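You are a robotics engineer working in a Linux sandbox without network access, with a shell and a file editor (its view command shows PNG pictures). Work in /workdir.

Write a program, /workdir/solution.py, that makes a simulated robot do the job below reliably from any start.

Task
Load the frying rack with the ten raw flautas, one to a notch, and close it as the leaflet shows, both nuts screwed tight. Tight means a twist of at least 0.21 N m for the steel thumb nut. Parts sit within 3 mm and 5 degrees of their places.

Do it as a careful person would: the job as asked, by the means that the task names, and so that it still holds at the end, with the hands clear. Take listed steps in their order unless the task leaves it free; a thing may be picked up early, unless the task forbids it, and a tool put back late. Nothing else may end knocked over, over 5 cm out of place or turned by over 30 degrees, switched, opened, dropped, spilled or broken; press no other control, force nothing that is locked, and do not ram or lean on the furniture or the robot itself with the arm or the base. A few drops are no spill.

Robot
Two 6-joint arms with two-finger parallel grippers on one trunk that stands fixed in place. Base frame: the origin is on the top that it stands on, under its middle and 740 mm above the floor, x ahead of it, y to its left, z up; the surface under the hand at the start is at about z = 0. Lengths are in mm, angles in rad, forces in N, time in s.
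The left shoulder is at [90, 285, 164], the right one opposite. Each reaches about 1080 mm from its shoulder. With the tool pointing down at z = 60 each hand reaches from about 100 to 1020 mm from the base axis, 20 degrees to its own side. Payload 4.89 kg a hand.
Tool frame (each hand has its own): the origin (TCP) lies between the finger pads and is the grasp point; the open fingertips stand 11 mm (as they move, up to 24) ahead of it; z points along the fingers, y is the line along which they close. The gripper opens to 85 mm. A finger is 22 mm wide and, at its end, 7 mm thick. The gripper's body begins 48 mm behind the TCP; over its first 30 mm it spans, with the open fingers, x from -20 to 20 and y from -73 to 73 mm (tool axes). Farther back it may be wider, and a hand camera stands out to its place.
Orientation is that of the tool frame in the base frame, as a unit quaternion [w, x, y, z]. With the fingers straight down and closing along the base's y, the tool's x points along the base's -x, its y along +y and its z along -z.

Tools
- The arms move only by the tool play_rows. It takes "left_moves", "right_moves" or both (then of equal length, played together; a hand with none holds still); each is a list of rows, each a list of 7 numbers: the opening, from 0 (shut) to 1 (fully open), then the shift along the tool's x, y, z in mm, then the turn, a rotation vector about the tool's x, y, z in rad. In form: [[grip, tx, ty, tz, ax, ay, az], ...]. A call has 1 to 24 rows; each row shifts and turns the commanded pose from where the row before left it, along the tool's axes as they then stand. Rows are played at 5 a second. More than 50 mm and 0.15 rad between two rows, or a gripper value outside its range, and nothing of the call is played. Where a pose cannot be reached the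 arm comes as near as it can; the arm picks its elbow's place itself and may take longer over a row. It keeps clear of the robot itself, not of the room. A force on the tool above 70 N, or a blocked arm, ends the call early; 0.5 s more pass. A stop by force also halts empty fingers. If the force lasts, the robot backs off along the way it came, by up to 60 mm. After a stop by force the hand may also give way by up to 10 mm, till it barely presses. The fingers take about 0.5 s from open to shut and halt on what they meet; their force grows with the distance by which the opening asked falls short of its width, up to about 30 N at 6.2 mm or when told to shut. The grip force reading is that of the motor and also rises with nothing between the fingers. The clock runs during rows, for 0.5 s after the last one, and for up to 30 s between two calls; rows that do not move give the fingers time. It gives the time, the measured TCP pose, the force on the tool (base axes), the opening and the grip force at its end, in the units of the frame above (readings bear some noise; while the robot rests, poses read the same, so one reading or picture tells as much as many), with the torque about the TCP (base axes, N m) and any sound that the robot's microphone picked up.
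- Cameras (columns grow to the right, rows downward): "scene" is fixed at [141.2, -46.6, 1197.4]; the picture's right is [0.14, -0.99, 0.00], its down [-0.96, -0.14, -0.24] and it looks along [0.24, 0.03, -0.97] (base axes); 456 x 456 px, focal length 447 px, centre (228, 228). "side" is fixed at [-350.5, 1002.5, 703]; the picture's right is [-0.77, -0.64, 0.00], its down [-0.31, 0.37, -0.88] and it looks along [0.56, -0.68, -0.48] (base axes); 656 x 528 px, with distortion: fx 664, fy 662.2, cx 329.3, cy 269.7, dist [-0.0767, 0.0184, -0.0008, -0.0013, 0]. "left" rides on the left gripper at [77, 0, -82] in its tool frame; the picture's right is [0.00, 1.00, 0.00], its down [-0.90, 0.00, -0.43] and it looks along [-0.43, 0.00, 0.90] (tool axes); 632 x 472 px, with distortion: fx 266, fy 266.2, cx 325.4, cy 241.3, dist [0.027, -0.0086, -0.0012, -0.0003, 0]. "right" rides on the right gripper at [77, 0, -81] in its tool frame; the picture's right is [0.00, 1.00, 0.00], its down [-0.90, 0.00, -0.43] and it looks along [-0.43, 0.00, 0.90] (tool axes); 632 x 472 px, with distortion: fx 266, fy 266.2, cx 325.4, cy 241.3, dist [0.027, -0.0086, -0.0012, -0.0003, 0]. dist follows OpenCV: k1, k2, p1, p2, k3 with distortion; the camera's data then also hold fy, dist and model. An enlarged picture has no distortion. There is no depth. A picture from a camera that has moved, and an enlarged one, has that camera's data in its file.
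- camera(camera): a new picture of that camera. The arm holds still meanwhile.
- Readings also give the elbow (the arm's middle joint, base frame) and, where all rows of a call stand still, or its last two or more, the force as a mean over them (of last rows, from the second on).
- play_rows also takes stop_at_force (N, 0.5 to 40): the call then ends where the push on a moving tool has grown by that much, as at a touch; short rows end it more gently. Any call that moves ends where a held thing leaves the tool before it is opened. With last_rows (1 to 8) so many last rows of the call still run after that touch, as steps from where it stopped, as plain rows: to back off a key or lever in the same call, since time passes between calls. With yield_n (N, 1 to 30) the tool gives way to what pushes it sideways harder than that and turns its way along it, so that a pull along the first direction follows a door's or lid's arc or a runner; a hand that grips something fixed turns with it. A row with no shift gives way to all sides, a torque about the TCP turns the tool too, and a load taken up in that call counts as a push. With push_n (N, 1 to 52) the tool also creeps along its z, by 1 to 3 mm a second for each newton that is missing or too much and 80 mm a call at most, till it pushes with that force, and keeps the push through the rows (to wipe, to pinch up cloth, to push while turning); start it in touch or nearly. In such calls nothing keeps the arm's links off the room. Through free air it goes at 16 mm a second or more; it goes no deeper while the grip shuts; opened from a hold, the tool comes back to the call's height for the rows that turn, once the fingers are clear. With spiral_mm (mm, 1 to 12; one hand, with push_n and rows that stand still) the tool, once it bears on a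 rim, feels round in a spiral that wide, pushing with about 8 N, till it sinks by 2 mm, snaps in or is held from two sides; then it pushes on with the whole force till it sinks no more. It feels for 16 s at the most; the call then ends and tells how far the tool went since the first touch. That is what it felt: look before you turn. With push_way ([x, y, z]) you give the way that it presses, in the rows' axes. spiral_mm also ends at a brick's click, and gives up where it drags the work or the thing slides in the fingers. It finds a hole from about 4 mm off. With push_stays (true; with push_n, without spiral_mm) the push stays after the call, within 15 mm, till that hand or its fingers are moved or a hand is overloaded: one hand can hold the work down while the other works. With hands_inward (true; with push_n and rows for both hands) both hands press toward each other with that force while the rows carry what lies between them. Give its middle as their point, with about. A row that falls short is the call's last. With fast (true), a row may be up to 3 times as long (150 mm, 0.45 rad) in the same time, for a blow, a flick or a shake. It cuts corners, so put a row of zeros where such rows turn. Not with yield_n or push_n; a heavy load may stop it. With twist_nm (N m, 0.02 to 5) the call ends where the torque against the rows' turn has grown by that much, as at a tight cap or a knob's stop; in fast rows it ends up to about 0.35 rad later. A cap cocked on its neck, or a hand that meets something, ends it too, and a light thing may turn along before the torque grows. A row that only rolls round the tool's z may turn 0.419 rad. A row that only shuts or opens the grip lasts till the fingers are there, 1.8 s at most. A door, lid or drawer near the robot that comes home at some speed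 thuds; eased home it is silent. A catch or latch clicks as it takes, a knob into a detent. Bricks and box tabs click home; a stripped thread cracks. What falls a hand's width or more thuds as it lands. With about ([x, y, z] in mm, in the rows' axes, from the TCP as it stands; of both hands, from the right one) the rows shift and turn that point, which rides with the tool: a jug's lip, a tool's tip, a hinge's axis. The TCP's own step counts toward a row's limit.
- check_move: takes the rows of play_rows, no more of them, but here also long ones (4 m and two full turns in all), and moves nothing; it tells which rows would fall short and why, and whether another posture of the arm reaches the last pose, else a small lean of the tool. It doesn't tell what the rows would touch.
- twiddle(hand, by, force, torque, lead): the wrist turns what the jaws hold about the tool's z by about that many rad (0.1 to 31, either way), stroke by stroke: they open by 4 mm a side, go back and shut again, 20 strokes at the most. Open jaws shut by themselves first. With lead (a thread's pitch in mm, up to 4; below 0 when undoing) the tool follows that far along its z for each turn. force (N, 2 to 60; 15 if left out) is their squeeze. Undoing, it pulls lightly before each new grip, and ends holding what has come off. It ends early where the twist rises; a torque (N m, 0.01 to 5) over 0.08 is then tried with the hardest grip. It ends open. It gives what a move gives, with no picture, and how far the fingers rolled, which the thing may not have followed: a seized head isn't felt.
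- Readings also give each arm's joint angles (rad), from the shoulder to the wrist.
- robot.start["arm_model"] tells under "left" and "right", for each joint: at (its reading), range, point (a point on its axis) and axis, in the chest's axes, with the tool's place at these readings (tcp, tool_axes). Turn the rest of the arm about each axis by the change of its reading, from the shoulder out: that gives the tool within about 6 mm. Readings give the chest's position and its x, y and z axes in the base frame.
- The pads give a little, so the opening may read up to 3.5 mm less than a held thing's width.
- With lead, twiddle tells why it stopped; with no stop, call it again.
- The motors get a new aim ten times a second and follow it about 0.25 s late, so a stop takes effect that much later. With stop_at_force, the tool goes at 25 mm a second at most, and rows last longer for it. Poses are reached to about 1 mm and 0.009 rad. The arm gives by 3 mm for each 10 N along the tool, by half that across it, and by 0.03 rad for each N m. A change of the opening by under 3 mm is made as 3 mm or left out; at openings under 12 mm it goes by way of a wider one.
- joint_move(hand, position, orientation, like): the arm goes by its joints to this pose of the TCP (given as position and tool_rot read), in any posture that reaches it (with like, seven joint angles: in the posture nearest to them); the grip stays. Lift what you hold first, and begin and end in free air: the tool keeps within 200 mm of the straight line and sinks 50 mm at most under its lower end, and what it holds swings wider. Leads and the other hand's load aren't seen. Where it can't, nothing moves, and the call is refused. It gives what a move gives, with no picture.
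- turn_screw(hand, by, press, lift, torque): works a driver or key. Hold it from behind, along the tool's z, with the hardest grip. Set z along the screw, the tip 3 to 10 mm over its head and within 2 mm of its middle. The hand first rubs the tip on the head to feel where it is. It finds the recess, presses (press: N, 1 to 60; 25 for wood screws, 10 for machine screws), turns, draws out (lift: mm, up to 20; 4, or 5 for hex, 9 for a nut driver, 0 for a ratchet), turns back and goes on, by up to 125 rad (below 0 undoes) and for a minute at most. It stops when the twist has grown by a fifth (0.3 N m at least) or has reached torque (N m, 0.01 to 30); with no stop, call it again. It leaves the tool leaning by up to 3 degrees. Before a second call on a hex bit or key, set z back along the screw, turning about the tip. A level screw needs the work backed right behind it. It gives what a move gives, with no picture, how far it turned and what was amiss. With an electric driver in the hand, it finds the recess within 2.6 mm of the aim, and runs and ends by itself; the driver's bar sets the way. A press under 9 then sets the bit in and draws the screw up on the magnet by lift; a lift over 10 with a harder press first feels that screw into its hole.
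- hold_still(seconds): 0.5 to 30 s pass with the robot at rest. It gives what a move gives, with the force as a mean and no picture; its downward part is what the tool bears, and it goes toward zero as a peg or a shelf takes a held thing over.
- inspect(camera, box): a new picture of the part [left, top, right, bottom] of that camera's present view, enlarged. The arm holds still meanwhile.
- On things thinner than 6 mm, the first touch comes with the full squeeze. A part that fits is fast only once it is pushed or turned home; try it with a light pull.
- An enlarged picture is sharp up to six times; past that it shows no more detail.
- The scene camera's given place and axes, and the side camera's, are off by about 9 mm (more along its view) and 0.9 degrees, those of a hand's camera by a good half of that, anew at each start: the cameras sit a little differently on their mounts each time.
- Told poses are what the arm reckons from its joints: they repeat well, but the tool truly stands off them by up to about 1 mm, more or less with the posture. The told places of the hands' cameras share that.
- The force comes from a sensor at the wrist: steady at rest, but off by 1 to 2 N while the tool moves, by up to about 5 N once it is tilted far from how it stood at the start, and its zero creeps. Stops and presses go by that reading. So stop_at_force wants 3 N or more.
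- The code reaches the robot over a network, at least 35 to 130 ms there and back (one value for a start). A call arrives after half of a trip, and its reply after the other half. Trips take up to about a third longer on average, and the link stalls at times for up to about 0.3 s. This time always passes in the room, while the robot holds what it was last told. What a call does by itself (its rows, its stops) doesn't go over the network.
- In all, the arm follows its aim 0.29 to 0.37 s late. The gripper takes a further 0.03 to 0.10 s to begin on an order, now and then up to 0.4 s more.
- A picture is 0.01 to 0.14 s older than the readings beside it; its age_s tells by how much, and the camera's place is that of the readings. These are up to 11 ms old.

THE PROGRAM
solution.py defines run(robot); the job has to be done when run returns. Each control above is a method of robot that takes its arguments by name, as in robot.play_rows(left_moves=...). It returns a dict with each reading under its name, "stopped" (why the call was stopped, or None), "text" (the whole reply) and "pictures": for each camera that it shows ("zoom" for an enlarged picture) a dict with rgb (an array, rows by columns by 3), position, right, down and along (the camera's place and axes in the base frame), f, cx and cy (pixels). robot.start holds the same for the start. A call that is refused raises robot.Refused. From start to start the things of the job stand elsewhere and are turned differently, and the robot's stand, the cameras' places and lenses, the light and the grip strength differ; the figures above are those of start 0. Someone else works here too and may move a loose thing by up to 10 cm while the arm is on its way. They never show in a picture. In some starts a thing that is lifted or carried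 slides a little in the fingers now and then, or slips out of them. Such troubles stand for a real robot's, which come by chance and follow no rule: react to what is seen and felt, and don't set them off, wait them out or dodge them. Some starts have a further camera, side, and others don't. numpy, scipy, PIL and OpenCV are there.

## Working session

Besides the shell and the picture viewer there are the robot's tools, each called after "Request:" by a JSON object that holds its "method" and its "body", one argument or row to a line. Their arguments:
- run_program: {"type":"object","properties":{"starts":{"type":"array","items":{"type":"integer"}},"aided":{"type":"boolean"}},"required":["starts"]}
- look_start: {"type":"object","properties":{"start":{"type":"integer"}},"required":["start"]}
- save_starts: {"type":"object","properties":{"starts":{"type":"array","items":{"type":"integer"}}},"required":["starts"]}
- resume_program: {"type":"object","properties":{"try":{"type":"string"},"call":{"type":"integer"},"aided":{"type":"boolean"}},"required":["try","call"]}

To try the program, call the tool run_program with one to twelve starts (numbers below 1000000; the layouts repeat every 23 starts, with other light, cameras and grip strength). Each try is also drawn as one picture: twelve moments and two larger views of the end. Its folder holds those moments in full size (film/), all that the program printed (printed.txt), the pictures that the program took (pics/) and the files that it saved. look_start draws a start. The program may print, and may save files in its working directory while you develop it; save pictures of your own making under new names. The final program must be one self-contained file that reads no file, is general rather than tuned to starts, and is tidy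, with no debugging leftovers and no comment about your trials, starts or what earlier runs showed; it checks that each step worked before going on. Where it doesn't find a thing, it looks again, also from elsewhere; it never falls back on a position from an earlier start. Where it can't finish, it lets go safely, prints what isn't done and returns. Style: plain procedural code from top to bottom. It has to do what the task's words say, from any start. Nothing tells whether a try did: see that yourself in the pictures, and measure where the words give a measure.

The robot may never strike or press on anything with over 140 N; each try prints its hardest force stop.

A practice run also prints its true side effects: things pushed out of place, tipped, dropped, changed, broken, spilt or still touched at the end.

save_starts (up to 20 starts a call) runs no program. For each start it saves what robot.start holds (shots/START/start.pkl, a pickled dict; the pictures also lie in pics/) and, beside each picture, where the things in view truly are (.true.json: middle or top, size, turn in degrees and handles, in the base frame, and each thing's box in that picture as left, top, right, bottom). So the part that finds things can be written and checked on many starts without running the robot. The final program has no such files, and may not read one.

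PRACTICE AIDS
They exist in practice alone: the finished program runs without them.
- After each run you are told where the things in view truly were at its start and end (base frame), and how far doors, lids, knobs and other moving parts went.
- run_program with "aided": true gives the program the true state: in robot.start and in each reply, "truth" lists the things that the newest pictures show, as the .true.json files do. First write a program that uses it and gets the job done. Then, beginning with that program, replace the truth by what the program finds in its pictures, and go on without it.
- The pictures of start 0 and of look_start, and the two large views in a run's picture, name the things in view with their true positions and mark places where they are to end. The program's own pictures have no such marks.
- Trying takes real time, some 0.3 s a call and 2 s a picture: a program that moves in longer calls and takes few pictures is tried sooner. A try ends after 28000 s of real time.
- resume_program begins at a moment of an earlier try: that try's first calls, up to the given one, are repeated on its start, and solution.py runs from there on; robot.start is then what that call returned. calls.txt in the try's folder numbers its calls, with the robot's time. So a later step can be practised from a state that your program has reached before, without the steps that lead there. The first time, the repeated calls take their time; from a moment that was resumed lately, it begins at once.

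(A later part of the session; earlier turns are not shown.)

```bash
cd /workdir && cat src/f_job.py
```

```text
# ---------------------------------------------------------------- taking things
WIDTH = {"flauta": 23.2, "spacer": 22, "nut": 27, "tier": 14, "grid": 44.4, "handle": 18}  # between the pads
SPARE = {"flauta": 14, "spacer": 16, "nut": 15, "tier": 16, "grid": 10, "handle": 22}  # more opening to come near it
RELEASE = {"flauta": 5, "spacer": 8, "nut": 9, "tier": 10, "grid": 8, "handle": 16}  # more opening to let it go
GIVE = {  # how far a part may slide and turn between the pads
    "flauta": (6, 0, 0.8, 0, 0.012, 0), "spacer": (4, 0, 3.5, 0, 0.1, 0), "nut": (4, 0, 3.5, 0, 0.1, 0),
    "tier": (4, 0, 3.5, 0, 0.1, 0), "grid": (4, 0, 3.5, 0.03, 0.1, 0), "handle": (0.7, 0, 3.5, 0.08, 0.004, 0)}
GRIPS = {  # cost, where the fingertips are along the part, across it and up it, and the hand's pitch
    "flauta": [(0, 20, 0, -4, 0.26), (1, 20, 0, -3, 0.5), (2, 0, 0, -5, 0), (7, 0, 0, -2.5, 0), (8, 34, 0, -4, 0.26),
               (8, -30, 0, -5, 0), (11, 30, 0, -2.5, 0), (12, 52, 0, -3, 0), (13, 52, 0, -3, -0.4)]
    + [(14 + 2 * z + x / 15, x, 0, z, 0) for z in (0, 1.5, 3) for x in (0, 30)],
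    "tier": [(abs(x) / 6 + 0.7 * (z + 3) + 20 * abs(pitch), x, 0, z, pitch)
             for x, z, pitch in itertools.product((0, -25, 25, -45, 45), (-3, 1.5, 4), (0, -0.3, 0.3))],
    "grid": [(3 * abs(n) + 0.7 * (z + 3) + 20 * abs(pitch), x, n * ROD_PITCH, z, pitch)
             for x, n, z, pitch in itertools.product((-22.5, 22.5), range(-2, 3), (-3, 1, 2.4), (0, -0.3, 0.3))],
    "handle": [(abs(x) / 5 + 0.4 * (z + 14) + 20 * abs(pitch), x, 0, z, pitch)
               for x, z, pitch in itertools.product((0, -20, 20), (-10, -3), (0, -0.3, 0.3))]}
SOFT_GRIP = 21.4  # the opening that holds a flauta without denting it
PITCHES = (-0.73, 1.02)  # between which the hand keeps off the table
FITTING = {"spacer": (-0.4, 1.1), "nut": (-0.05, 0.05)}  # pitches at which the hand can put these on a post


def holds(part):
    if part["kind"] == "flauta":
        return reading("grip_force") > 1.5 or reading("width") > S["opening"][S["hand"]] + 1
    return abs(reading("width") - part["width"]) < 4.5


def shut_on(part):
    """Shuts the fingers on a part. A flauta that is too thin for the usual opening is given one that suits it."""
    set_opening(SOFT_GRIP if part["kind"] == "flauta" else 0)
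    if part["kind"] == "flauta" and reading("grip_force") < 2.4:
        opening = reading("width") + reading("grip_force") / 4 - 2.5
        set_opening(opening + 8)
        set_opening(opening)


def upright_pitch(axis):
    """The hand's pitch at which a spacer or nut stands upright, by its axis in the tool's frame."""
    return np.arctan2(axis[0], -axis[2])


def fits_as_held(kind, axis):
    """Whether a part that is held with this axis can go straight into the rack. The wrist has to turn a nut, and a
    spacer can't be aimed well if the camera sees it from the side."""
    return kind not in SMALL or FITTING[kind][0] < upright_pitch(axis) < FITTING[kind][1]


def detour(kind, axis):
    """The cost of the leaning and the new grips that follow once a spacer or nut is held with this axis."""
    axis = -axis if kind == "spacer" and axis[2] > 0 else axis
    pitch = upright_pitch(axis)
    if PITCHES[0] < pitch < PITCHES[1]:
        return 0 if abs(pitch) < 0.03 else abs(pitch) + (1 if fits_as_held(kind, axis) else 2)
    return 5 if PITCHES[0] - np.pi / 2 < pitch < PITCHES[1] + np.pi / 2 else 12


def small_grips(part):
    """Ways to take a spacer or nut: from any side if it stands; if it lies, across its axis or else by its ends."""
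    def fingertips(tip, yaw):
        T, lowest = pointing(tip, yaw, pitch), floor + 2.5 + 11 * abs(np.sin(pitch))
        return T @ shift(x=max(lowest - tip[2], 0) / T[2, 0]) if stands and pitch else raised(T, lowest)

    kind, middle, axis = part["kind"], place_of(part), part["frame"][:3, 2]
    width, floor, stands = WIDTH[kind], part_skin(part)[:, 2].min(), abs(axis[2]) > 0.98
    yaws = np.arange(24) * np.pi / 12 if stands else np.arctan2(axis[1], axis[0]) + np.array([0, np.pi])
    for yaw, pitch in itertools.product(yaws, (0, 0.3, 0.5, 0.7, 0.9, 1, -0.3, -0.5, -0.66)):
        hand = pointing(middle, yaw, pitch)[:3, :3]
        cost = abs(pitch) + detour(kind, axis @ hand)
        if stands:
            yield cost, fingertips(middle + [0, 0, 3 if kind == "spacer" else -3], yaw), width
            continue
        yield cost, fingertips(middle + 5 * hand[:, 2], yaw), width
        for aside, roll, depth in itertools.product((-11, 0, 11), (-0.45, 0, 0.45), (4, 1)):
            tips = fingertips(middle + aside * axis + depth * hand[:, 2], yaw)
            cost = abs(pitch) + abs(roll) + abs(aside) / 7 + 13 - depth
            yield cost, nudged(tips, part["frame"], [0, 0, 0, 0, 0, roll]), width
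        centre, length = (middle, 30) if kind == "spacer" else (middle - 4 * axis, 20)
        for rise in (0, 4, 7) if abs(axis[2]) < 0.2 else ():
            yield abs(pitch) + 8 + rise, fingertips(centre + [0, 0, rise], yaw + np.pi / 2), length


def grips(part):
    """Ways to take a part: their cost, the tool frame as shifted to the fingertips, and the width between the pads.
    Flautas and the handle's bar are round, so the hand may roll about them."""
    kind, frame, rolls = part["kind"], part["frame"], [(0, 0)]
    if kind in SMALL:
        return list(small_grips(part))
    rolled = roll_of(frame)
    if kind == "flauta":
        rolls = [(12 * abs(roll), roll - rolled) for roll in (0, -0.4, 0.4)]
    if kind == "handle":
        frame, rolls = frame @ shift(z=BAR), [(12 * abs(roll - rolled), roll - rolled) for roll in (0, -0.2, 0.2)]
    angles = np.array([0, np.pi]) + (np.pi / 2 if kind == "grid" else 0)
    return [(cost + more, frame @ turn(x=roll) @ turn(z=angle) @ pointing(tips, 0, pitch), WIDTH[kind])
            for cost, *tips, pitch in GRIPS[kind] for more, roll in rolls for angle in angles]


def effort(T):
    """How awkward a tool frame is for the working arm."""
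    arm = posture(T)
    return 99.0 if arm is None else 0.12 * arm[1] ** 2 + norm(T[:2, 3] - shoulder()[:2]) / 700


def best_first(options, room):
    """Goes through options that begin with their cost, the cheapest first. The function room gives an option's
    clearance; a small one adds to its cost, and none rules it out."""
    waiting, options = [], sorted((option for option in options if option[0] < 50), key=lambda option: option[0])
    for option in options + [(np.inf,)]:
        waiting.sort(key=lambda entry: entry[0])
        while waiting and waiting[0][0] <= option[0]:
            yield waiting.pop(0)[1]
        free = room(option) if option[0] < np.inf else 0
        if free > 1:
            waiting.append((option[0] + 4 / min(free, 10) - 0.4, option))


def hands_for(parts):
    """Puts the hands to work in turn, first the one that suits these parts."""
    sides = np.array([place_of(part)[1] for part in parts])
    left_first = sides.max() > -100 if parts[0]["kind"] == "flauta" else sides.mean() > 150
    for hand in ("left", "right") if left_first else ("right", "left"):
        use(hand, wide=max(sides * SIDE[hand]) > 200)
        yield hand


def way_in(frames, opening, solids):
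    """The least clearance of the empty hand at these tool frames and on its way to the first of them."""
    free = np.inf
    for T in frames + [frames[0] @ shift(z=-back) for back in (25, 60, 130)]:
        free = min(free, clearance(T, opening, solids)) if free > 1 else free
    return free


def choose_grip(parts):
    """The part to take, the tool frame to take it with and its width there, with a hand opened for it; or None.
    The more setbacks a step has had, the more chance has a say, so that the same grip isn't tried over and over;
    but a spacer or nut that was just set down lies ready for its best grip."""
    for hand in hands_for(parts):
        options = []
        for part in parts:
            ready = part["kind"] in SMALL and part.get("failures", 0) < 0
            chance = 0 if ready else 3 * np.clip(S["setbacks"] - 1, 0, 4)
            for (cost, tips, width), tight in itertools.product(grips(part), (False, True)):
                grip = raised(tips, 2.2 + 11 * abs(tips[2, 0])) @ shift(z=-fingertip(width))
                cost += effort(grip) + 2 * part.get("failures", 0) + 5 * tight + S["random"].uniform(0, chance)
                options.append((cost, part, grip, width, width + (5.5 if tight else SPARE[part["kind"]])))
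        for _, part, grip, width, opening in itertools.islice(
                best_first(options, lambda option: way_in([option[2]], option[4], obstacles(option[1]))), 150):
            if abs(opening - S["opening"][hand]) > 0.1:
                set_opening(opening)
            if reachable(*(grip @ shift(z=z) for z in (-130, -60, 6))):
                return part, grip, width
    return None


def drag(part):
    """Draws a part out of a spot that is too tight for the fingers, with their shut tips pressed lightly on its top."""
    points = part_skin(part)
    middle = points[norm((points - place_of(part))[:, :2]) < 20]
    top, things = np.append(place_of(part)[:2], middle[:, 2].max()), obstacles(part)[1:]
    ways = [30 * np.array([np.cos(angle), np.sin(angle), 0]) for angle in np.arange(12) * np.pi / 6]
    ways = [way for way in ways if min(gap(points + share * way + [0, 0, 3], things) for share in (0.3, 0.6, 1)) > -1]
    forget(part)
    for _ in hands_for([part]):
        options, solids = [], obstacles()
        for way, yaw, pitch in itertools.product(ways, np.arange(8) * np.pi / 4, (0, 0.4, 0.8)):
            T = pointing(top + [0, 0, 11 * np.sin(pitch)], yaw, pitch) @ shift(x=-11 * bool(pitch), z=-fingertip(0))
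            room = gap((top + 2 * way)[None], things, 60)
            options.append((effort(T) + 2 * pitch - room / 8, T, way))
        set_opening(0)
        for _, T, way in itertools.islice(
                best_first(options, lambda option: way_in([option[1], shift(*option[2]) @ option[1]], 0, solids)), 60):
            if reachable(T @ shift(z=-130), T, shift(*way) @ T):
                travel(T @ shift(z=-60))
                if not feel(shift(z=5) @ T, 4) and feel(shift(z=-4) @ T, 3, step=0.6):
                    feel(shift(*way[:2], -1) @ aim(), 10, step=2.5)
                return


def turned_over(nut, pictures, slack):
    """Whether the pictures suit a nut better with its collar on the other side of its head; it is then noted so."""
    other = fitted(dict(nut, frame=nut["frame"] @ turn(x=np.pi)), pictures, slack, solids_but(nut))
    if other["likeness"] <= nut["likeness"]:
        return False
    nut.update(other)
    return True


def take(parts):
    """Takes the handiest of these parts."""
    choice, kind = choose_grip(parts), parts[0]["kind"]
    if not choice or choice[0].get("failures", 0) > 2:
        drag(choice[0] if choice else parts[0])
        raise Setback("the fingers had no room round a " + kind)
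    part, grip, width = choice
    on_part, pictures = inverse(part["frame"]) @ grip, []
    part.update(failures=part.get("failures", 0) + 1, width=width, tries=0)
    travel(grip @ shift(z=-130))
    for back, slack in ((130, 4.0), (45, 1.5)):
        if pictures and feel(grip @ shift(z=-back), 5):
            raise Setback("the hand met something above the " + kind)
        pictures.append(shoot(part_skin(part), 35 if kind in SMALL else 18))
        if not refit(part, pictures, slack):
            forget(part)
            raise Setback("the %s isn't where it was" % kind)
        if kind == "nut" and turned_over(part, pictures, slack):
            raise Setback("the nut is the other way up")
        grip = part["frame"] @ on_part
    move(grip @ shift(z=-40))
    if feel(grip @ shift(z=4 * (kind == "handle")), 4, step=3.5) and (inverse(grip) @ tool())[2, 3] < -2.5:
        raise Setback("the fingers met something beside the " + kind)
    opening = S["opening"][S["hand"]]
    shut_on(part)
    if not holds(part):
        set_opening(opening)
        raise Setback("the fingers missed the " + kind)
    in_hand = inverse(on_part)
    in_hand[[0, 2], 3] = apply(inverse(tool()), place_of(part))[[0, 2]]
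    if kind in SMALL and width == WIDTH[kind]:
        axis = in_hand[:3, 2] * (-1 if kind == "spacer" and in_hand[2, 2] > 0 else 1)
        in_hand = shift(in_hand[0, 3], 0, in_hand[2, 3]) @ turn(y=np.arctan2(axis[0], axis[2]))
    if kind == "flauta":
        in_hand = in_hand @ turn(x=np.arctan(in_hand[1, 2] / in_hand[1, 1]))
    part["taken at"], part["in hand"], S["held"], S["searches"] = aim(), in_hand, part, 0
    lifted = shift(z=0 if kind in SMALL else 80 if kind in PLATES and place_of(part)[2] > 40 else 12) @ aim()
    move(lifted, lifted @ shift(z=-100 if kind in SMALL else -40))


def look_in_hand(picture):
    """Sees whether the held part has slid between the fingers, and where to. Of a flauta only the half before the
    fingers shows well, and only its slide along itself matters."""
    part = S["held"]
    kind, about, covers = part["kind"], tool() @ shift(z=fingertip(part["width"]) - 6), []
    if kind == "flauta":
        about, covers = part["frame"], [dict(box(-50, 50, -30, 30, -60, 60), frame=about @ shift(x=-55))]
    give, play_in_grip = np.array(GIVE[kind]), np.array([0, 0.15, 0, 0.002, 0, 0.002])
    kept = fit(part, [picture], 0.1 * give + play_in_grip, about, covers)
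    slid = fit(dict(part, frame=shift(z=-give[2]) @ part["frame"]), [picture], give + play_in_grip, about, covers)
    found = slid if slid["likeness"] > kept["likeness"] + 0.1 else kept
    if found["likeness"] > 0.25:
        part.update({"frame": found["frame"], "in hand": inverse(tool()) @ found["frame"]})
    return found["likeness"] > 0.25


def let_go():
    set_opening(S["held"]["width"] + RELEASE[S["held"]["kind"]])
    S["held"] = None


# ---------------------------------------------------------------- putting things down
THREAD_START = 8.0  # how far above its seat a nut begins to bite
SEAM = 89.5  # the height on the posts at which the thread ends and parts may catch
PITCH_OF_THREAD = 1.25  # mm a turn
TWIST, LEAST_TWIST = 0.32, 0.26  # N m; the second will do if the pads don't hold for the first


def free_spots(part):
    """Tool frames, with their costs, that put the held spacer or nut on the table as nearly upright as can be."""
    in_hand, things = part["in hand"], obstacles()[1:]
    pitches = upright_pitch(in_hand[:3, 2]) + np.array([0, 1, -1, 2, -2]) * np.pi / 2
    T = pointing([0, 0, 0], 0, np.clip(next(p for p in pitches if PITCHES[0] - 0.15 < p < PITCHES[1] + 0.15), *PITCHES))
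    lowest = min(apply(T @ in_hand, kind_skin(part["kind"]))[:, 2].min(),
                 apply(T, hand_skin(part["width"]))[:, 2].min() - 0.5)
    T = shift(*-apply(T, in_hand[:3, 3])[:2], -lowest) @ T
    for x, y in itertools.product(range(200, 480, 25), range(-510, 60, 25)):
        free = gap(np.array([[x, y, 10.0]]), things, 80)
        for yaw in np.arange(8) * np.pi / 4 if free > 30 else ():
< truncated lines 269-344 >
...tion):
        width, strokes = WIDTH[kind] + RELEASE[kind], (0.8, -0.8) if kind == "nut" else ()
        free = clearance(option[1], width, solids) + (1 if kind == "flauta" else 0)
        way = [shift(z=z) @ option[1] for z in (15, 40, 80)] + [option[1] @ turn(z=angle) for angle in strokes]
        return min([free] + [clearance(T, width, solids) + 2 for T in way if free > 1])

    part = S["held"]
    kind, solids, options = part["kind"], obstacles(), []
    angles = np.arange(0, 6.28, np.pi / 12 if kind in SMALL else np.pi)
    for angle, drop in itertools.product(angles, range(0, 24, 2) if kind == "spacer" else [0]):
        goal = shift(z=drop) @ S["rack"]["frame"] @ seat @ turn(z=angle) @ inverse(part["in hand"])
        if norm(lean_and_yaw(goal)[0]) < FITTING.get(kind, PITCHES)[1]:
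            options.append((effort(goal) + drop / 10, goal, seat @ turn(z=angle), drop))
    for _, goal, turned, drop in itertools.islice(best_first(options, room), 30):
        if reachable(shift(z=120) @ goal, goal):
            return turned, drop
    return None


def over_seat(part, seat, rise, aside=(0.0, 0.0)):
    """The tool frame that has the part so far above its seat, and aside along x and y."""
    return shift(*aside, rise) @ S["rack"]["frame"] @ seat @ inverse(part["in hand"])


def height_over(seat):
    return place_of(S["held"])[2] - apply(S["rack"]["frame"], seat[:3, 3])[2]


def slide_down(seat, rises, rest):
    """Lowers the held part along the posts, through these rises, till it bears at about the rise rest. Where it
    catches, it is rubbed to and fro under a light push, each time along another line. A plate that catches with one
    end turns between the fingers before the force grows much; the torque tells, and it mustn't go on till it wedges."""
    def lopsided():
        return part["kind"] in PLATES and norm((reading("wrist_torque") - level)[:2]) > 0.2

    def bears():
        return reading("force")[2] - hanging[2] > 2 or lopsided()

    part, hanging, level = S["held"], reading("force"), reading("wrist_torque")
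    aside, strokes, last_free = np.zeros(2), 0, rises[0] + 3
    for rise in rises:
        strokes_so_far = strokes
        while feel(over_seat(part, seat, rise, aside), 3, step=2.0) or bears():
            caught, first = height_over(seat), strokes
            while strokes == first or bears():
                strokes += 1
                near_enough = 0 if strokes < 5 else 6 if strokes < 13 else 40 if part["kind"] == "spacer" else 12
                if caught < rest + near_enough:
                    return
                if strokes > 16 or lopsided() and rest + 8 < caught < last_free - 8:
                    raise Setback("the %s catches on a post" % part["kind"])
                way = (1.7 + 0.1 * strokes) * np.array([np.cos(2.4 * strokes), np.sin(2.4 * strokes)])
                play([over_seat(part, seat, caught - 1.5, aside + np.sin(phase) * way)
                      for phase in np.arange(11) * np.pi / 5])
            aside += 0.12 * (reading("force") - hanging)[:2]
        if strokes == strokes_so_far:
            last_free = rise
    if rises[-1] > rest:
        feel(over_seat(part, seat, rest - 3, aside), 3, step=1.0)


def put_in(seat, drop):
    """Lowers the held part onto its seat in the rack, or to drop above it, and lets it go."""
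    part = S["held"]
    kind, underside = part["kind"], apply(seat, kind_skin(part["kind"]))[:, 2].min()
    high, low = POST_TOP + 40 - underside, 24 if kind == "flauta" else POST_TOP + 10 - underside
    part["tries"] += 1
    part["bound for"] = seat
    travel(over_seat(part, seat, high))
    for rise, slack, margin in ((high, 2.0, 90), (low, 0.8, 50)):
        if rise == low and feel(over_seat(part, seat, low), 4):
            raise Setback("the %s met something above the rack" % kind)
        picture = shoot(part_skin(part), margin)
        follow_rack(picture, slack, kind != "flauta")
        if not look_in_hand(picture) and rise == low and S["setbacks"] < 4:
            raise Setback("the %s doesn't show between the fingers" % kind)
    S["rack is"] = "known"
    move(over_seat(part, seat, low - 3))
    if kind == "flauta":
        feel(over_seat(part, seat, 0), 3, step=2.0)
        if height_over(seat) > 9:
            raise Setback("the flauta didn't go into its notch")
    else:
        rest = THREAD_START if kind == "nut" else drop
        last = rest if drop > 3 else rest + 4
        stops = np.array([POST_TOP - 2, POST_TOP - 6, SEAM + 3, SEAM - 1.5, SEAM - 5]) - underside
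        if kind in PLATES:
            stops = np.linspace(stops[0], stops[-1], 10)
        slide_down(seat, [*stops[stops > last + 1], last], rest)
    if kind != "nut":
        let_go()
    S["held"] = None
    count_as_seated(part)
    if kind != "nut":
        move(over_seat(part, seat, max(low + 25, 70)))


def count_as_seated(part):
    """Takes a part to be on the seat that it was bound for, till a look tells otherwise."""
    seat = part.pop("bound for")
    part.update(seat=seat, frame=S["rack"]["frame"] @ seat, placings=part.get("placings", 0) + 1, askew=False)
    if part["kind"] != "nut":
        S["to confirm"] = [other for other in parts_of(part["kind"]) if "seat" in other and (
            other is part or part["kind"] == "flauta" and abs(other["seat"][2, 3] - seat[2, 3]) < 1)]


def confirm():
    """Sees that the parts just placed sit on their seats, from up to three sides; one that doesn't is loose again."""
    kind = S["to confirm"][0]["kind"]
    points = np.concatenate([part_skin(part) for part in S["to confirm"]])
    for twist in (None, 0.0, 0.9):
        picture = shoot(points, 50) if twist is None else look_at(points.mean(0), 280, 130, twist)
        if picture:
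            follow_rack(picture, 1.5, False)
            found = [as_seen(part, picture, 1.5 if twist is None else 3.5) for part in S["to confirm"]]
            astray = [(part, seen) for part, seen in zip(S["to confirm"], found) if not sits(part, seen)]
            S["to confirm"] = [part for part, _ in astray]
        if not S["to confirm"]:
            return
    S["to confirm"] = []
    for part, seen in astray:
        part.update({"frame": seen["frame"], "askew": True, "bound for": part.pop("seat")})
        if seen["likeness"] < least_likeness(kind) - 0.1:
            forget(part)
    raise Setback("a %s isn't on its seat" % kind)


def as_seen(part, picture, slack):
    """A part that counts as seated, as a picture shows it. The ends of a plate may have stayed up the posts."""
    others, rises = solids_but(part), np.arange(0, POST_TOP + 5 - place_of(part)[2], 5)
    seen = fitted(dict(part, askew=False), [picture], slack, others)
    if part["kind"] not in PLATES:
        return seen
    frames = [part["frame"] @ shift(z=(a + b) / 2) @ turn(y=np.arctan((a - b) / 2 / POST))
              for a, b in itertools.product(rises, repeat=2)]
    frames.sort(key=lambda T: -likeness(picture, dict(part, frame=T, play=2.5), others))
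    stuck = likeliest_first(fit(dict(part, frame=T), [picture], [3, 3, 3, 0.08, 0.015, 0.02], T, others)
                            for T in frames[:6])[0]
    return stuck if stuck["likeness"] > seen["likeness"] + 0.08 else seen


def sits(part, seen):
    """Whether a part is seen where it counts as seated. Notches and posts leave it play in one direction at most."""
    error = abs(inverse(part["frame"]) @ seen["frame"])
    (along, across, up), tilt = error[:3, 3], error[2, 0] * (part["kind"] in PLATES)
    return (seen["likeness"] > least_likeness(part["kind"]) - 0.2 and along < 1.8 + 0.6 * part["placings"]
            and across < 5 and up < 3.5 and tilt < 0.025)


def twiddle(by, twist):
    """Turns the nut between the fingers by so many rad, or till it is tight. Gives whether the twist got there."""
    reply = call("twiddle", hand=S["hand"], by=by, force=15, torque=twist, lead=np.copysign(PITCH_OF_THREAD, by))
    S["opening"][S["hand"]], S["aim"][S["hand"]] = float(reading("width")), tool()
    return "torque" in (reply["stopped"] or "")


def screw_on(nut):
    """Gives the nut that was last put on a post some turns. It is tight once the twist is reached on its seat."""
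    if "rise" in nut:
        over = over_seat(nut, nut["seat"], 70)
        if norm(tool()[:3, 3] - over[:3, 3]) > 15:
            travel(over)
        set_opening(WIDTH["nut"] + SPARE["nut"])
        picture = shoot(part_skin(nut), 60)
        follow_rack(picture, 1.0, True)
        lifted = dict(nut, frame=shift(z=nut["rise"]) @ nut["frame"])
        seen = fit(lifted, [picture], [0.7, 0.7, 2.5, 0, 0, 0], others=solids_but(nut))
        if seen["likeness"] < 0.35:
            forget(nut)
            raise Setback("the nut isn't on its post")
        nut["rise"] = place_of(seen)[2] - place_of(nut)[2]
        if nut["stopped"] and nut["rise"] < 2.5:
            nut["tight"] = True
            return
        grip = seen["frame"] @ inverse(nut["in hand"])
        move(shift(z=25) @ grip)
        if feel(grip, 4, step=3.5):
            raise Setback("the fingers met something beside the nut")
        if nut["stopped"]:
            twiddle(-6, TWIST)
    nut.update(rise=nut.get("rise", THREAD_START), stopped=False, rounds=nut.get("rounds", 0) + 1)
    before = tool()[2, 3]
    nut["stopped"] = twiddle(25, TWIST if nut["rounds"] < 6 else LEAST_TWIST)
    nut["rise"] = max(nut["rise"] + tool()[2, 3] - before, 0)
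    move(over_seat(nut, nut["seat"], 70))


# ---------------------------------------------------------------- the job

def leaflet():
    """What goes into the rack, in its order: the kind of each part and its seat in the rack's frame. The notches are
    filled from the right, so that no flauta is carried over the others."""
    def flautas(z):
        return [("flauta", flat(x, 0, z, np.pi / 2)) for x in NOTCHES[::1 if S["rack"]["frame"][1, 0] > 0 else -1]]

    def pair(kind, z):
        return [(kind, shift(x, 0, z)) for x in (-POST, POST)]

    return (flautas(25.5) + pair("spacer", 28.5) + [("tier", shift(z=43.5))] + flautas(63.5) + pair("spacer", 66.5)
            + [("grid", shift(z=81.5)), ("handle", shift(z=89.5))] + pair("nut", 108.5))


def steps_left():
    done = [part["seat"][:3, 3] for part in S["parts"] if "seat" in part and part.get("tight", part["kind"] != "nut")]
    return [(kind, seat) for kind, seat in leaflet() if not any(norm(seat[:3, 3] - place) < 1 for place in done)]


def work_on(kind, seat):
    """Does what comes next on the way to getting a part of this kind onto its seat."""
    if S["rack is"] == "lost":
        if S["held"] and kind in PLATES:
            set_down()
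        return find_rack()
    if S["to confirm"]:
        return confirm()
    for nut in parts_of("nut"):
        if "seat" in nut and not nut.get("tight"):
            return screw_on(nut)
    if not S["held"]:
        if kind in S["to seek"] or not loose(kind):
            if S["searches"] > 7 or S["not found"].count(kind) > 2:
                raise GiveUp("no %s is to be found within reach" % kind)
            S["searches"] += 1
            search(SMALL if kind in SMALL else PLATES if kind in PLATES else [kind], [kind], True)
        if not loose(kind):
            S["not found"].append(kind)
            raise Setback("no %s was seen" % kind)
        in_the_way = [part for part in loose(kind) if distance(SHAPES["base"][0], apply(
            inverse(S["rack"]["frame"]), part_skin(part) * [1, 1, 0])).min() < 8]
        take(in_the_way or loose(kind))
    choice = S["held"]["tries"] < 3 and fits_as_held(kind, S["held"]["in hand"][:3, 2]) and choose_seat(seat)
    if choice:
        put_in(*choice)
    else:
        set_down()


def back_off():
    """Takes the hand out of whatever it was doing. A part that was lost right over its seat may well be on it."""
    part = S["held"]
    over_it = part and "bound for" in part and norm((S["rack"]["frame"] @ part["bound for"] - part["frame"])[:2, 3]) < 6
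    if part and not holds(part):
        S["held"] = None
        if over_it:
            part.update(rise=THREAD_START, stopped=False)
            count_as_seated(part)
        else:
            forget(part)
    elif part and part["tries"] == (1 if part["kind"] in PLATES else 2):
        S["rack is"] = "lost"
    ways_out = [raised(aim(), 190), aim() @ shift(z=-70)][::1 if over_it else -1] if aim()[2, 3] < 190 else []
    for T in filter(passes, ways_out):
        with contextlib.suppress(FellShort):
            play(route([T], 14.0))
            return


def set_up(robot):
    start = robot.start
    rack = dict(kind="base", frame=shift(340, 20))
    S.update(robot=robot, reading=start, hand="right", held=None, parts=[], rack=rack, aim={}, floor={},
             opening={hand: FULL_OPENING for hand in SIDE}, mount={hand: np.eye(4) for hand in SIDE},
             shoulders={hand: np.add(start["arm_model"][hand]["point"][0], start["chest position"]) for hand in SIDE})
    S.update({"to confirm": [], "to seek": set(), "last seen": {}, "not found": [], "searches": 0, "rack is": "lost"})
    S.update(lens={hand: start["pictures"][hand] for hand in SIDE}, random=np.random.default_rng(0))


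def survey():
    """Calibrates both cameras and finds all parts."""
    use("right")
    find_rack()
    if missing("base"):
        S["parts"].append(S["rack"])
    calibrate()
    search(PLATES, PLATES, False)
    find_under(loose(*PLATES), "tray")
    search(SMALL, SMALL, False)
    use("left")
    calibrate()
    search(["flauta"], ["flauta"], False)
    find_under(loose("flauta"), "board")
    S["homes"] = [dict(part) for part in loose("flauta", *PLATES)]
    S["rack is"] = "known"


def load_and_close():
    attempts, setbacks, troubled = [], [], False
    while steps_left():
        step = len(steps_left())
        attempts.append(step)
        S["setbacks"] = setbacks.count(step)
        if attempts.count(step) > 30:
            raise GiveUp("a %s wouldn't go into its place" % steps_left()[0][0])
        try:
            if troubled:
                back_off()
            troubled = False
            if "homes" not in S:
                survey()
            work_on(*steps_left()[0])
        except Setback as setback:
            print("Trying again:", setback)
            setbacks.append(step)
            troubled = True


def stand_clear():
    """Puts down what is still held and takes both hands aside."""
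    for _ in range(3):
        try:
            back_off()
            if S["held"]:
                set_down()
            use("left")
            return use("right")
        except (GiveUp, Setback) as why:
            print("The hands aren't clear yet:", why)


def run(robot):
    set_up(robot)
    try:
        load_and_close()
        print("The rack is loaded and closed, and both nuts are tight.")
    except GiveUp as why:
        print("Stopped, as %s. Not yet in place: %s." % (why, ", ".join(kind for kind, _ in steps_left())))
    stand_clear()
```

```bash
cd /workdir && wc -l runs/065_start271/calls.txt && sed -n 1,140p runs/065_start271/calls.txt | cut -c1-170; ls runs/065_start271/pics | wc -l
```

```text
831 runs/065_start271/calls.txt
1 0.1 s check_move
2 1.4 s play_rows
3 1.4 s check_move
4 1.5 s check_move
5 4.0 s play_rows
6 4.0 s inspect
7 7.5 s check_move
8 7.6 s check_move
9 9.2 s play_rows
10 9.3 s inspect
11 11.1 s check_move
12 11.3 s check_move
13 14.3 s play_rows
14 14.4 s inspect
15 16.3 s check_move
16 16.4 s check_move
17 18.2 s play_rows
18 18.3 s inspect
19 20.1 s check_move
20 20.3 s check_move
21 23.5 s play_rows
22 23.6 s inspect
23 25.4 s check_move
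24 25.6 s check_move
25 28.8 s play_rows
26 28.9 s inspect
27 30.6 s check_move
28 30.7 s check_move
29 32.5 s play_rows
30 32.6 s inspect
31 34.4 s check_move
32 34.5 s check_move
33 37.6 s play_rows
34 37.6 s inspect
35 44.7 s check_move
36 44.8 s check_move
37 46.1 s play_rows
38 46.1 s inspect
39 47.7 s check_move
40 47.8 s check_move
41 49.8 s play_rows
42 49.9 s inspect
43 54.9 s check_move
44 55.0 s check_move
45 57.9 s play_rows
46 57.9 s inspect
47 65.8 s check_move
48 65.9 s check_move
49 66.9 s play_rows
50 67.0 s inspect
51 69.8 s check_move
52 69.9 s check_move
53 72.0 s play_rows
54 72.0 s inspect
55 74.5 s check_move
56 74.8 s check_move
57 79.6 s play_rows
58 79.7 s inspect
59 81.9 s check_move
60 85.6 s play_rows
61 85.6 s check_move
62 85.8 s check_move
63 88.9 s play_rows
64 88.9 s inspect
65 90.7 s check_move
66 90.8 s check_move
67 93.9 s play_rows
68 93.9 s inspect
69 95.7 s check_move
70 95.8 s check_move
71 97.7 s play_rows
72 97.7 s inspect
73 99.5 s check_move
74 99.7 s check_move
75 103.0 s play_rows
76 103.0 s inspect
77 104.8 s check_move
78 105.0 s check_move
79 108.2 s play_rows
80 108.3 s inspect
81 110.0 s check_move
82 110.1 s check_move
83 112.0 s play_rows
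84 112.0 s inspect
85 113.8 s check_move
86 113.9 s check_move
87 117.0 s play_rows
88 117.0 s inspect
89 122.3 s check_move
90 122.4 s check_move
91 124.5 s play_rows
92 124.5 s inspect
93 126.3 s check_move
94 126.4 s check_move
95 128.2 s play_rows
96 128.4 s inspect
97 131.3 s play_rows
98 131.4 s check_move
99 131.5 s check_move
100 133.4 s play_rows
101 133.4 s inspect
102 138.1 s play_rows
103 138.1 s inspect
104 139.4 s play_rows
105 142.7 s play_rows
106 143.9 s play_rows
107 145.4 s play_rows
108 145.5 s check_move
109 145.8 s check_move
110 149.4 s play_rows
111 149.5 s inspect
112 155.5 s play_rows
113 156.4 s play_rows
114 156.4 s inspect
115 158.1 s play_rows
116 161.1 s play_rows
117 162.2 s play_rows
118 163.4 s play_rows
119 163.5 s inspect
120 165.8 s play_rows
121 165.9 s check_move
122 166.2 s check_move
123 170.1 s play_rows
124 170.1 s inspect
125 174.7 s play_rows
126 174.8 s inspect
127 176.1 s play_rows
128 179.3 s play_rows
129 180.6 s play_rows
130 182.0 s play_rows
131 182.2 s check_move
132 182.6 s check_move
133 187.2 s play_rows
134 187.3 s inspect
135 193.3 s play_rows
136 194.2 s play_rows
137 194.2 s inspect
138 195.9 s play_rows
139 198.9 s play_rows
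140 200.2 s play_rows
304
```

```bash
cd /workdir && cat src/d_vision.py
```

```text
# ---------------------------------------------------------------- pictures
# A picture is a dict with rgb, the camera's frame, f, its centre, and the edges found in it.
BINS = 12


def camera_frame(T):
    return T @ CAMERA @ S["mount"][S["hand"]]


def shoot(points, margin):
    """An enlarged picture from the hand's camera that shows these points with a margin round them."""
    points = apply(inverse(camera_frame(tool())), np.reshape(points, (-1, 3)))
    lens, depth = S["lens"][S["hand"]], np.maximum(points[:, 2:], 40.0)
    low = ((points[:, :2] - margin) * lens["f"] / depth).min(0)
    high = ((points[:, :2] + margin) * lens["f"] / depth).max(0)
    size = np.array(lens["rgb"].shape[1::-1])
    half = size * np.clip(max((high - low) / size), 1 / 6, 1) / 2
    middle = np.clip((low + high) / 2 + [lens["cx"], lens["cy"]], half, size - half)
    corners = [int(round(v)) for v in (*middle - half, *middle + half)]
    zoom = call("inspect", camera=S["hand"], box=corners)["pictures"]["zoom"]
    axes = Rotation.from_matrix(np.column_stack([zoom["right"], zoom["down"], zoom["along"]]))
    T = shift(*reading("position")) @ turn(*axes.as_rotvec()) @ turn(*-rotvec(CAMERA))
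    hands = [dict(solid, frame=T @ solid["frame"], half=solid["half"] + 1) for solid in fingers(reading("width"))]
    return dict(rgb=zoom["rgb"], tool=T, frame=camera_frame(T), f=zoom["f"], hands=hands,
                centre=np.array([zoom["cx"], zoom["cy"]]) - 0.5)


def project(picture, points):
    p = apply(inverse(picture["frame"]), points)
    return picture["centre"] + picture["f"] * p[..., :2] / np.maximum(p[..., 2:], 1.0)


def on_level(picture, pixels, z):
    """Where the rays through pixels meet the level z."""
    eye = place_of(picture)
    rays = np.insert((pixels - picture["centre"]) / picture["f"], 2, 1.0, axis=-1) @ picture["frame"][:3, :3].T
    return eye + rays * (z - eye[2]) / np.minimum(rays[..., 2:], -1e-3)


def in_view(picture, pixels, border=3):
    return ((pixels > border) & (pixels < np.array(picture["rgb"].shape[1::-1]) - 1 - border)).all(-1)


def sample(image, pixels):
    pixels = np.float32(pixels).reshape(1, -1, 2)
    rows = [cv2.remap(image, pixels[:, i:i + 30000], None, cv2.INTER_LINEAR, borderMode=cv2.BORDER_REPLICATE)[0]
            for i in range(0, pixels.shape[1], 30000)]
    return np.concatenate(rows)


def yellowness(rgb):
    return np.minimum(rgb[..., 0], rgb[..., 1]) - rgb[..., 2]


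def find_edges(image, light, blur, contrast):
    """Points on the edges in an image, finer than a pixel, and the directions in which the edges run."""
    image, light = cv2.GaussianBlur(image, (0, 0), blur), cv2.GaussianBlur(light, (0, 0), 1.2 + blur)
    gx, gy = cv2.Sobel(image, -1, 1, 0) / 8, cv2.Sobel(image, -1, 0, 1) / 8
    xx, yy, xy = (gx * gx).mean(2), (gy * gy).mean(2), (gx * gy).mean(2)
    strength = np.sqrt((xx + yy + np.hypot(xx - yy, 2 * xy)) / 2)
    noise = np.percentile(strength[(light > 5) & (light < 245)], 35)
    v, u = np.nonzero(strength > np.maximum(2.3 * noise, contrast * light / 2.5 / np.hypot(blur, 1)))
    angle = np.arctan2(2 * xy[v, u], (xx - yy)[v, u]) / 2
    pixels, across = np.stack([u, v], 1), np.stack([np.cos(angle), np.sin(angle)], 1)
    before, here, after = sample(strength, pixels - across), strength[v, u], sample(strength, pixels + across)
    beside = np.minimum(*(sample(strength, pixels + side * 3.5 * blur * across) for side in (-1, 1)))
    peak = (here > before) & (here >= after) & (here - beside > 1.6 * noise) & (here > 1.6 * beside)
    offset = (after - before)[peak] / (4 * here - 2 * before - 2 * after)[peak]
    return pixels[peak] + offset[:, None] * across[peak], across[peak] @ [[0, 1], [-1, 0]]


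def bin_of(ways):
    return np.int32(np.round(np.arctan2(ways[..., 1], ways[..., 0]) / np.pi * BINS)) % BINS


def edge_gaps(pixels, ways, size):
    """For each direction an image of how far the nearest edge that runs that way is."""
    pixels = np.int32(np.round(pixels))
    inside = ((pixels >= 0) & (pixels < size)).all(1)
    (u, v), angle = pixels[inside].T, np.arctan2(ways[inside, 1], ways[inside, 0]) / np.pi * BINS
    blank = np.ones((BINS, size[1], size[0]), np.uint8)
    for near in (-0.6, 0, 0.6):
        blank[np.int32(np.round(angle + near)) % BINS, v, u] = 0
    return np.stack([np.minimum(cv2.distanceTransform(b, cv2.DIST_L2, 3), 999) for b in blank])


def keyed(pixels, ways):
    """Edge points with their directions as further coordinates, so that nearness takes both."""
    return np.column_stack([pixels, 3 * (ways[:, 0] ** 2 - ways[:, 1] ** 2), 6 * ways[:, 0] * ways[:, 1]])


def edges(picture, part):
    """The edges of a picture that suit a part; they are worked out once. Where the picture names known things, their
    edges are left out."""
    name = "dough edges" if part["kind"] == "flauta" else "edges"
    if name not in picture:
        rgb, size = np.float32(picture["rgb"]), pixel_size(picture, place_of(part))
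        light = rgb.mean(2)
        if name == "edges":
            pixels, ways = find_edges(rgb, light, 0.8, 0.04)
        else:
            dough = np.dstack([yellowness(rgb), 0.35 * light])
            pixels, ways = find_edges(dough, light + 40, np.clip(1.1 / size, 1, 4), 0.07)
        for thing in picture.get("known", ()):
            known, runs = trace(picture, *outline(thing, place_of(picture), 1.5, solids_but(thing)))
            strange = cKDTree(keyed(size * known, runs)).query(keyed(size * pixels, ways))[0] > 1.8
            pixels, ways = pixels[strange], ways[strange]
        picture[name] = dict(pixels=pixels, ways=ways, tree=cKDTree(keyed(pixels, ways)),
                             gaps=edge_gaps(pixels, ways, picture["rgb"].shape[1::-1]))
    return picture[name]


def pixel_size(picture, point):
    return max(apply(inverse(picture["frame"]), point)[2], 40.0) / picture["f"]


def seen_outline(picture, part, others):
    """The part's outline, as far as it should show in a picture."""
    step = STEP.get(part["kind"], 3.5)
    points, ways = outline(part, place_of(picture), step, list(others) + picture["hands"])
    shows = in_view(picture, project(picture, points))
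    return points[shows], ways[shows]


def trace(picture, points, ways):
    pixels = project(picture, points)
    return pixels, unit(project(picture, points + 0.1 * ways) - pixels)


def match(picture, part, points, ways):
    """For points of an outline: the way across it in the picture, and how many pixels that way the next edge lies."""
    pixels, runs = trace(picture, points, ways)
    found, across = edges(picture, part), runs @ [[0, -1], [1, 0]]
    nearest = found["tree"].query(keyed(pixels, runs))[1]
    step = found["pixels"][nearest] - pixels
    miss = (step * across).sum(1)
    alike = abs((found["ways"][nearest] * runs).sum(1)) > 0.9
    return across, np.where(alike & (abs((step * runs).sum(1)) < 1.5 + abs(miss) / 2), miss, 999.0)


def leeway(picture, part):
    """How many pixels an edge may lie off the part's outline."""
    return max(0.8, part.get("play", ROUGHNESS.get(part["kind"], 0.25)) / pixel_size(picture, place_of(part)))


def likeness(picture, part, others=()):
    """The share of the part's outline that a picture shows; edges of all directions have to show."""
    points, ways = seen_outline(picture, part, others)
    if len(points) < 12:
        return 0.0
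    across, miss = match(picture, part, points, ways)
    allowed = np.full(len(points), leeway(picture, part))
    if part["kind"] in SMALL:  # their polished sides mirror what is behind them, and so may seem narrower
        inward = miss * ((project(picture, place_of(part)) - project(picture, points)) * across).sum(1) > 0
        allowed[inward & (abs(ways @ part["frame"][:3, 2]) > 0.99)] = leeway(picture, dict(part, play=1.5))
    shown = np.exp(-(miss / allowed / 1.7) ** 2)
    length = norm(project(picture, points + ways) - project(picture, points))
    angles = np.arange(8) * np.pi / 8
    weights = length * (np.stack([np.cos(angles), np.sin(angles)], 1) @ across.T) ** 6
    worst = min((weights @ shown + 0.5 * length.mean()) / (weights.sum(1) + length.mean()))
    score = np.sqrt(worst * (length @ shown) / length.sum())
    return float(score * coloured(picture, part, others) if part["kind"] in ("flauta", "tray", "board") else score)


def coloured(picture, part, others):
    """The share of a part's top that has its colour in a picture: the dough's, the tray's red, the board's green or
    the grey of metal."""
    kind, eye = part["kind"], place_of(picture)
    if kind == "flauta":
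        points = apply(part["frame"], [[x, 0, 0] for x in range(-60, 61, 4)])
        points = points + 12 * unit(eye - points)
    elif kind in ("tray", "board"):
        points = apply(part["frame"], [[x, y, 8] for x in range(-135, 136, 15) for y in range(-120, 121, 20)])
    else:
        points = apply(part["frame"], 0.8 * kind_skin(kind))
        points = points[points[:, 2] > points[:, 2].max() - 4]
    points = points[~hidden(points, eye, list(others) + picture["hands"], 0.5)]
    pixels = project(picture, points)[in_view(picture, project(picture, points))]
    if not len(pixels):
        return 0.0
    colours = sample(picture["rgb"], pixels).astype(float)
    red, green, _ = colours.T
    tests = {"flauta": (yellowness(colours) > 0.1 * red) & (red > 0.97 * green), "tray": red > 1.45 * green,
             "board": green > 1.12 * red}
    return np.mean(tests.get(kind, np.ptp(colours, axis=1) < 0.3 * (colours.max(1) + 15)))


def nudged(frame, about, change):
    """A frame shifted and turned by six numbers along and round the axes of another."""
    return about @ shift(*change[:3]) @ turn(*change[3:]) @ inverse(about) @ frame


def slopes(picture, points, about, slack):
    """How far the points move in the picture for each of the six nudges, by its slack."""
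    pixels = project(picture, points)
    return np.stack([project(picture, apply(nudged(np.eye(4), about, 0.01 * change), points)) - pixels
                     for change in np.diag(slack)], -1) * 100


def fit(part, pictures, slack, about=None, others=()):
    """Moves a part till its outline lies on the edges in the pictures. Slack is how far it may be off, along and
    round the axes of the frame about (the base's axes at the part if left out). Gives the part with its likeness."""
    about = shift(*part["frame"][:3, 3]) if about is None else about
    slack, change, random = np.array(slack, float), np.zeros(6), np.random.default_rng(0)
    views = [(p, *seen_outline(p, part, others)) for p in pictures]
    views = [view for view in views if len(view[1]) >= 12]
    if not views:
        return dict(part, likeness=0.0)
    linear = []
    for picture, points, ways in views:
        some = random.permutation(len(points))[:250]
        pixels, runs = trace(picture, points[some], ways[some])
        linear.append((picture, pixels, bin_of(runs), slopes(picture, points[some], about, slack)))
    guesses = np.zeros((1, 6))
    for spread in (1.0, 0.45, 0.2, 0.09):
        guesses = np.repeat(guesses, 600 // len(guesses), 0)
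        guesses[1:] += random.normal(0, spread, (len(guesses) - 1, 6)) * (slack > 0)
        worth = -0.004 * (guesses ** 2).sum(1)
        for picture, pixels, bins, slope in linear:
            gaps, size = edges(picture, part)["gaps"], np.array(picture["rgb"].shape[1::-1]) - 1
            u, v = np.int32(np.clip(pixels[:, :, None] + slope @ guesses.T + 0.5, 0, size[:, None])).transpose(1, 0, 2)
            width = max(leeway(picture, part), 0.25 * spread * np.sqrt((slope ** 2).sum((1, 2)).mean()))
            worth += (1 / (1 + (gaps[bins[:, None], v, u] / width) ** 2)).mean(0) / len(linear)
        guesses = guesses[np.argsort(-worth)[:12]]
    change = guesses[0]
    for width in (3.0, 2.0, 1.5, 1.0, 1.0, 1.0, 1.0):
        moved = dict(part, frame=nudged(part["frame"], about, change * slack))
        normal, pull = np.eye(6), -change
        for picture, _, _ in views:
            points, ways = seen_outline(picture, moved, others)
            if len(points):
                across, miss = match(picture, part, points, ways)
                rows = np.einsum("ij,ijk->ik", across, slopes(picture, points, about, slack))
                allowed = leeway(picture, part)
                weight = np.exp(-(miss / allowed / width / 1.7) ** 2) / allowed ** 2 / 4
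                normal, pull = normal + (rows.T * weight) @ rows, pull + (rows.T * weight) @ miss
        change = change + np.linalg.solve(normal, pull)
    part = dict(part, frame=nudged(part["frame"], about, change * slack))
    return dict(part, likeness=min(likeness(picture, part, others) for picture, _, _ in views))


def sweep(picture, guesses, reach, count):
    """Slides parts that all stand at one spot over the level, by up to reach. Gives the places that suit the picture
    best, as parts with a rough likeness."""
    kind, middle = guesses[0]["kind"], guesses[0]["frame"][:3, 3]
    size = max(norm(s["frame"][:3, 3]) + norm(s["half"]) for s in SHAPES[kind])
    cell = 2.0 if size > 100 else 1.0
    n, pad, level = int(reach / cell), int((size + 30) / cell), middle[2] + LEVEL.get(kind, 0)
    corner = middle[:2] - (n + pad) * cell

    def flattened(pixels, runs):
        spots = on_level(picture, pixels, level)[:, :2]
        return (spots - corner) / cell, unit(on_level(picture, pixels + runs, level)[:, :2] - spots)

    found = edges(picture, guesses[0])
    gaps = edge_gaps(*flattened(found["pixels"], found["ways"]), (2 * (n + pad) + 1,) * 2)
    nearness = np.uint16(40 * np.exp(-(gaps / 1.8) ** 2))
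    best, which = np.zeros((2 * n + 1,) * 2), np.zeros((2 * n + 1,) * 2, int)
    for k, guess in enumerate(guesses):
        cells, runs = flattened(*trace(picture, *outline(guess, place_of(picture), 2.5 * STEP.get(kind, 3.5))))
        total = np.zeros(best.shape, np.uint16)
        for (u, v), b in zip(np.clip(np.int32(np.round(cells)) - n, 0, 2 * pad), bin_of(runs)):
            total += nearness[b, v:v + 2 * n + 1, u:u + 2 * n + 1]
        share = total / (40 * len(cells))
        which[share > best] = k
        best = np.maximum(best, share)
    v, u = np.nonzero(best == ndimage.maximum_filter(best, int(11 / cell)))
    return [dict(guesses[which[v[i], u[i]]], likeness=best[v[i], u[i]],
                 frame=shift((u[i] - n) * cell, (v[i] - n) * cell) @ guesses[which[v[i], u[i]]]["frame"])
            for i in np.argsort(-best[v, u])[:count]]


STEP = {"spacer": 1.5, "nut": 1.5, "flauta": 2.5}  # between the points of an outline
ROUGHNESS = {"flauta": 1.7, "nut": 0.3}  # how far true edges stray from the shape
LEVEL = {"base": 8, "board": 8, "tier": 8, "grid": 8, "handle": 5}  # the height of most edges in the part's frame
```

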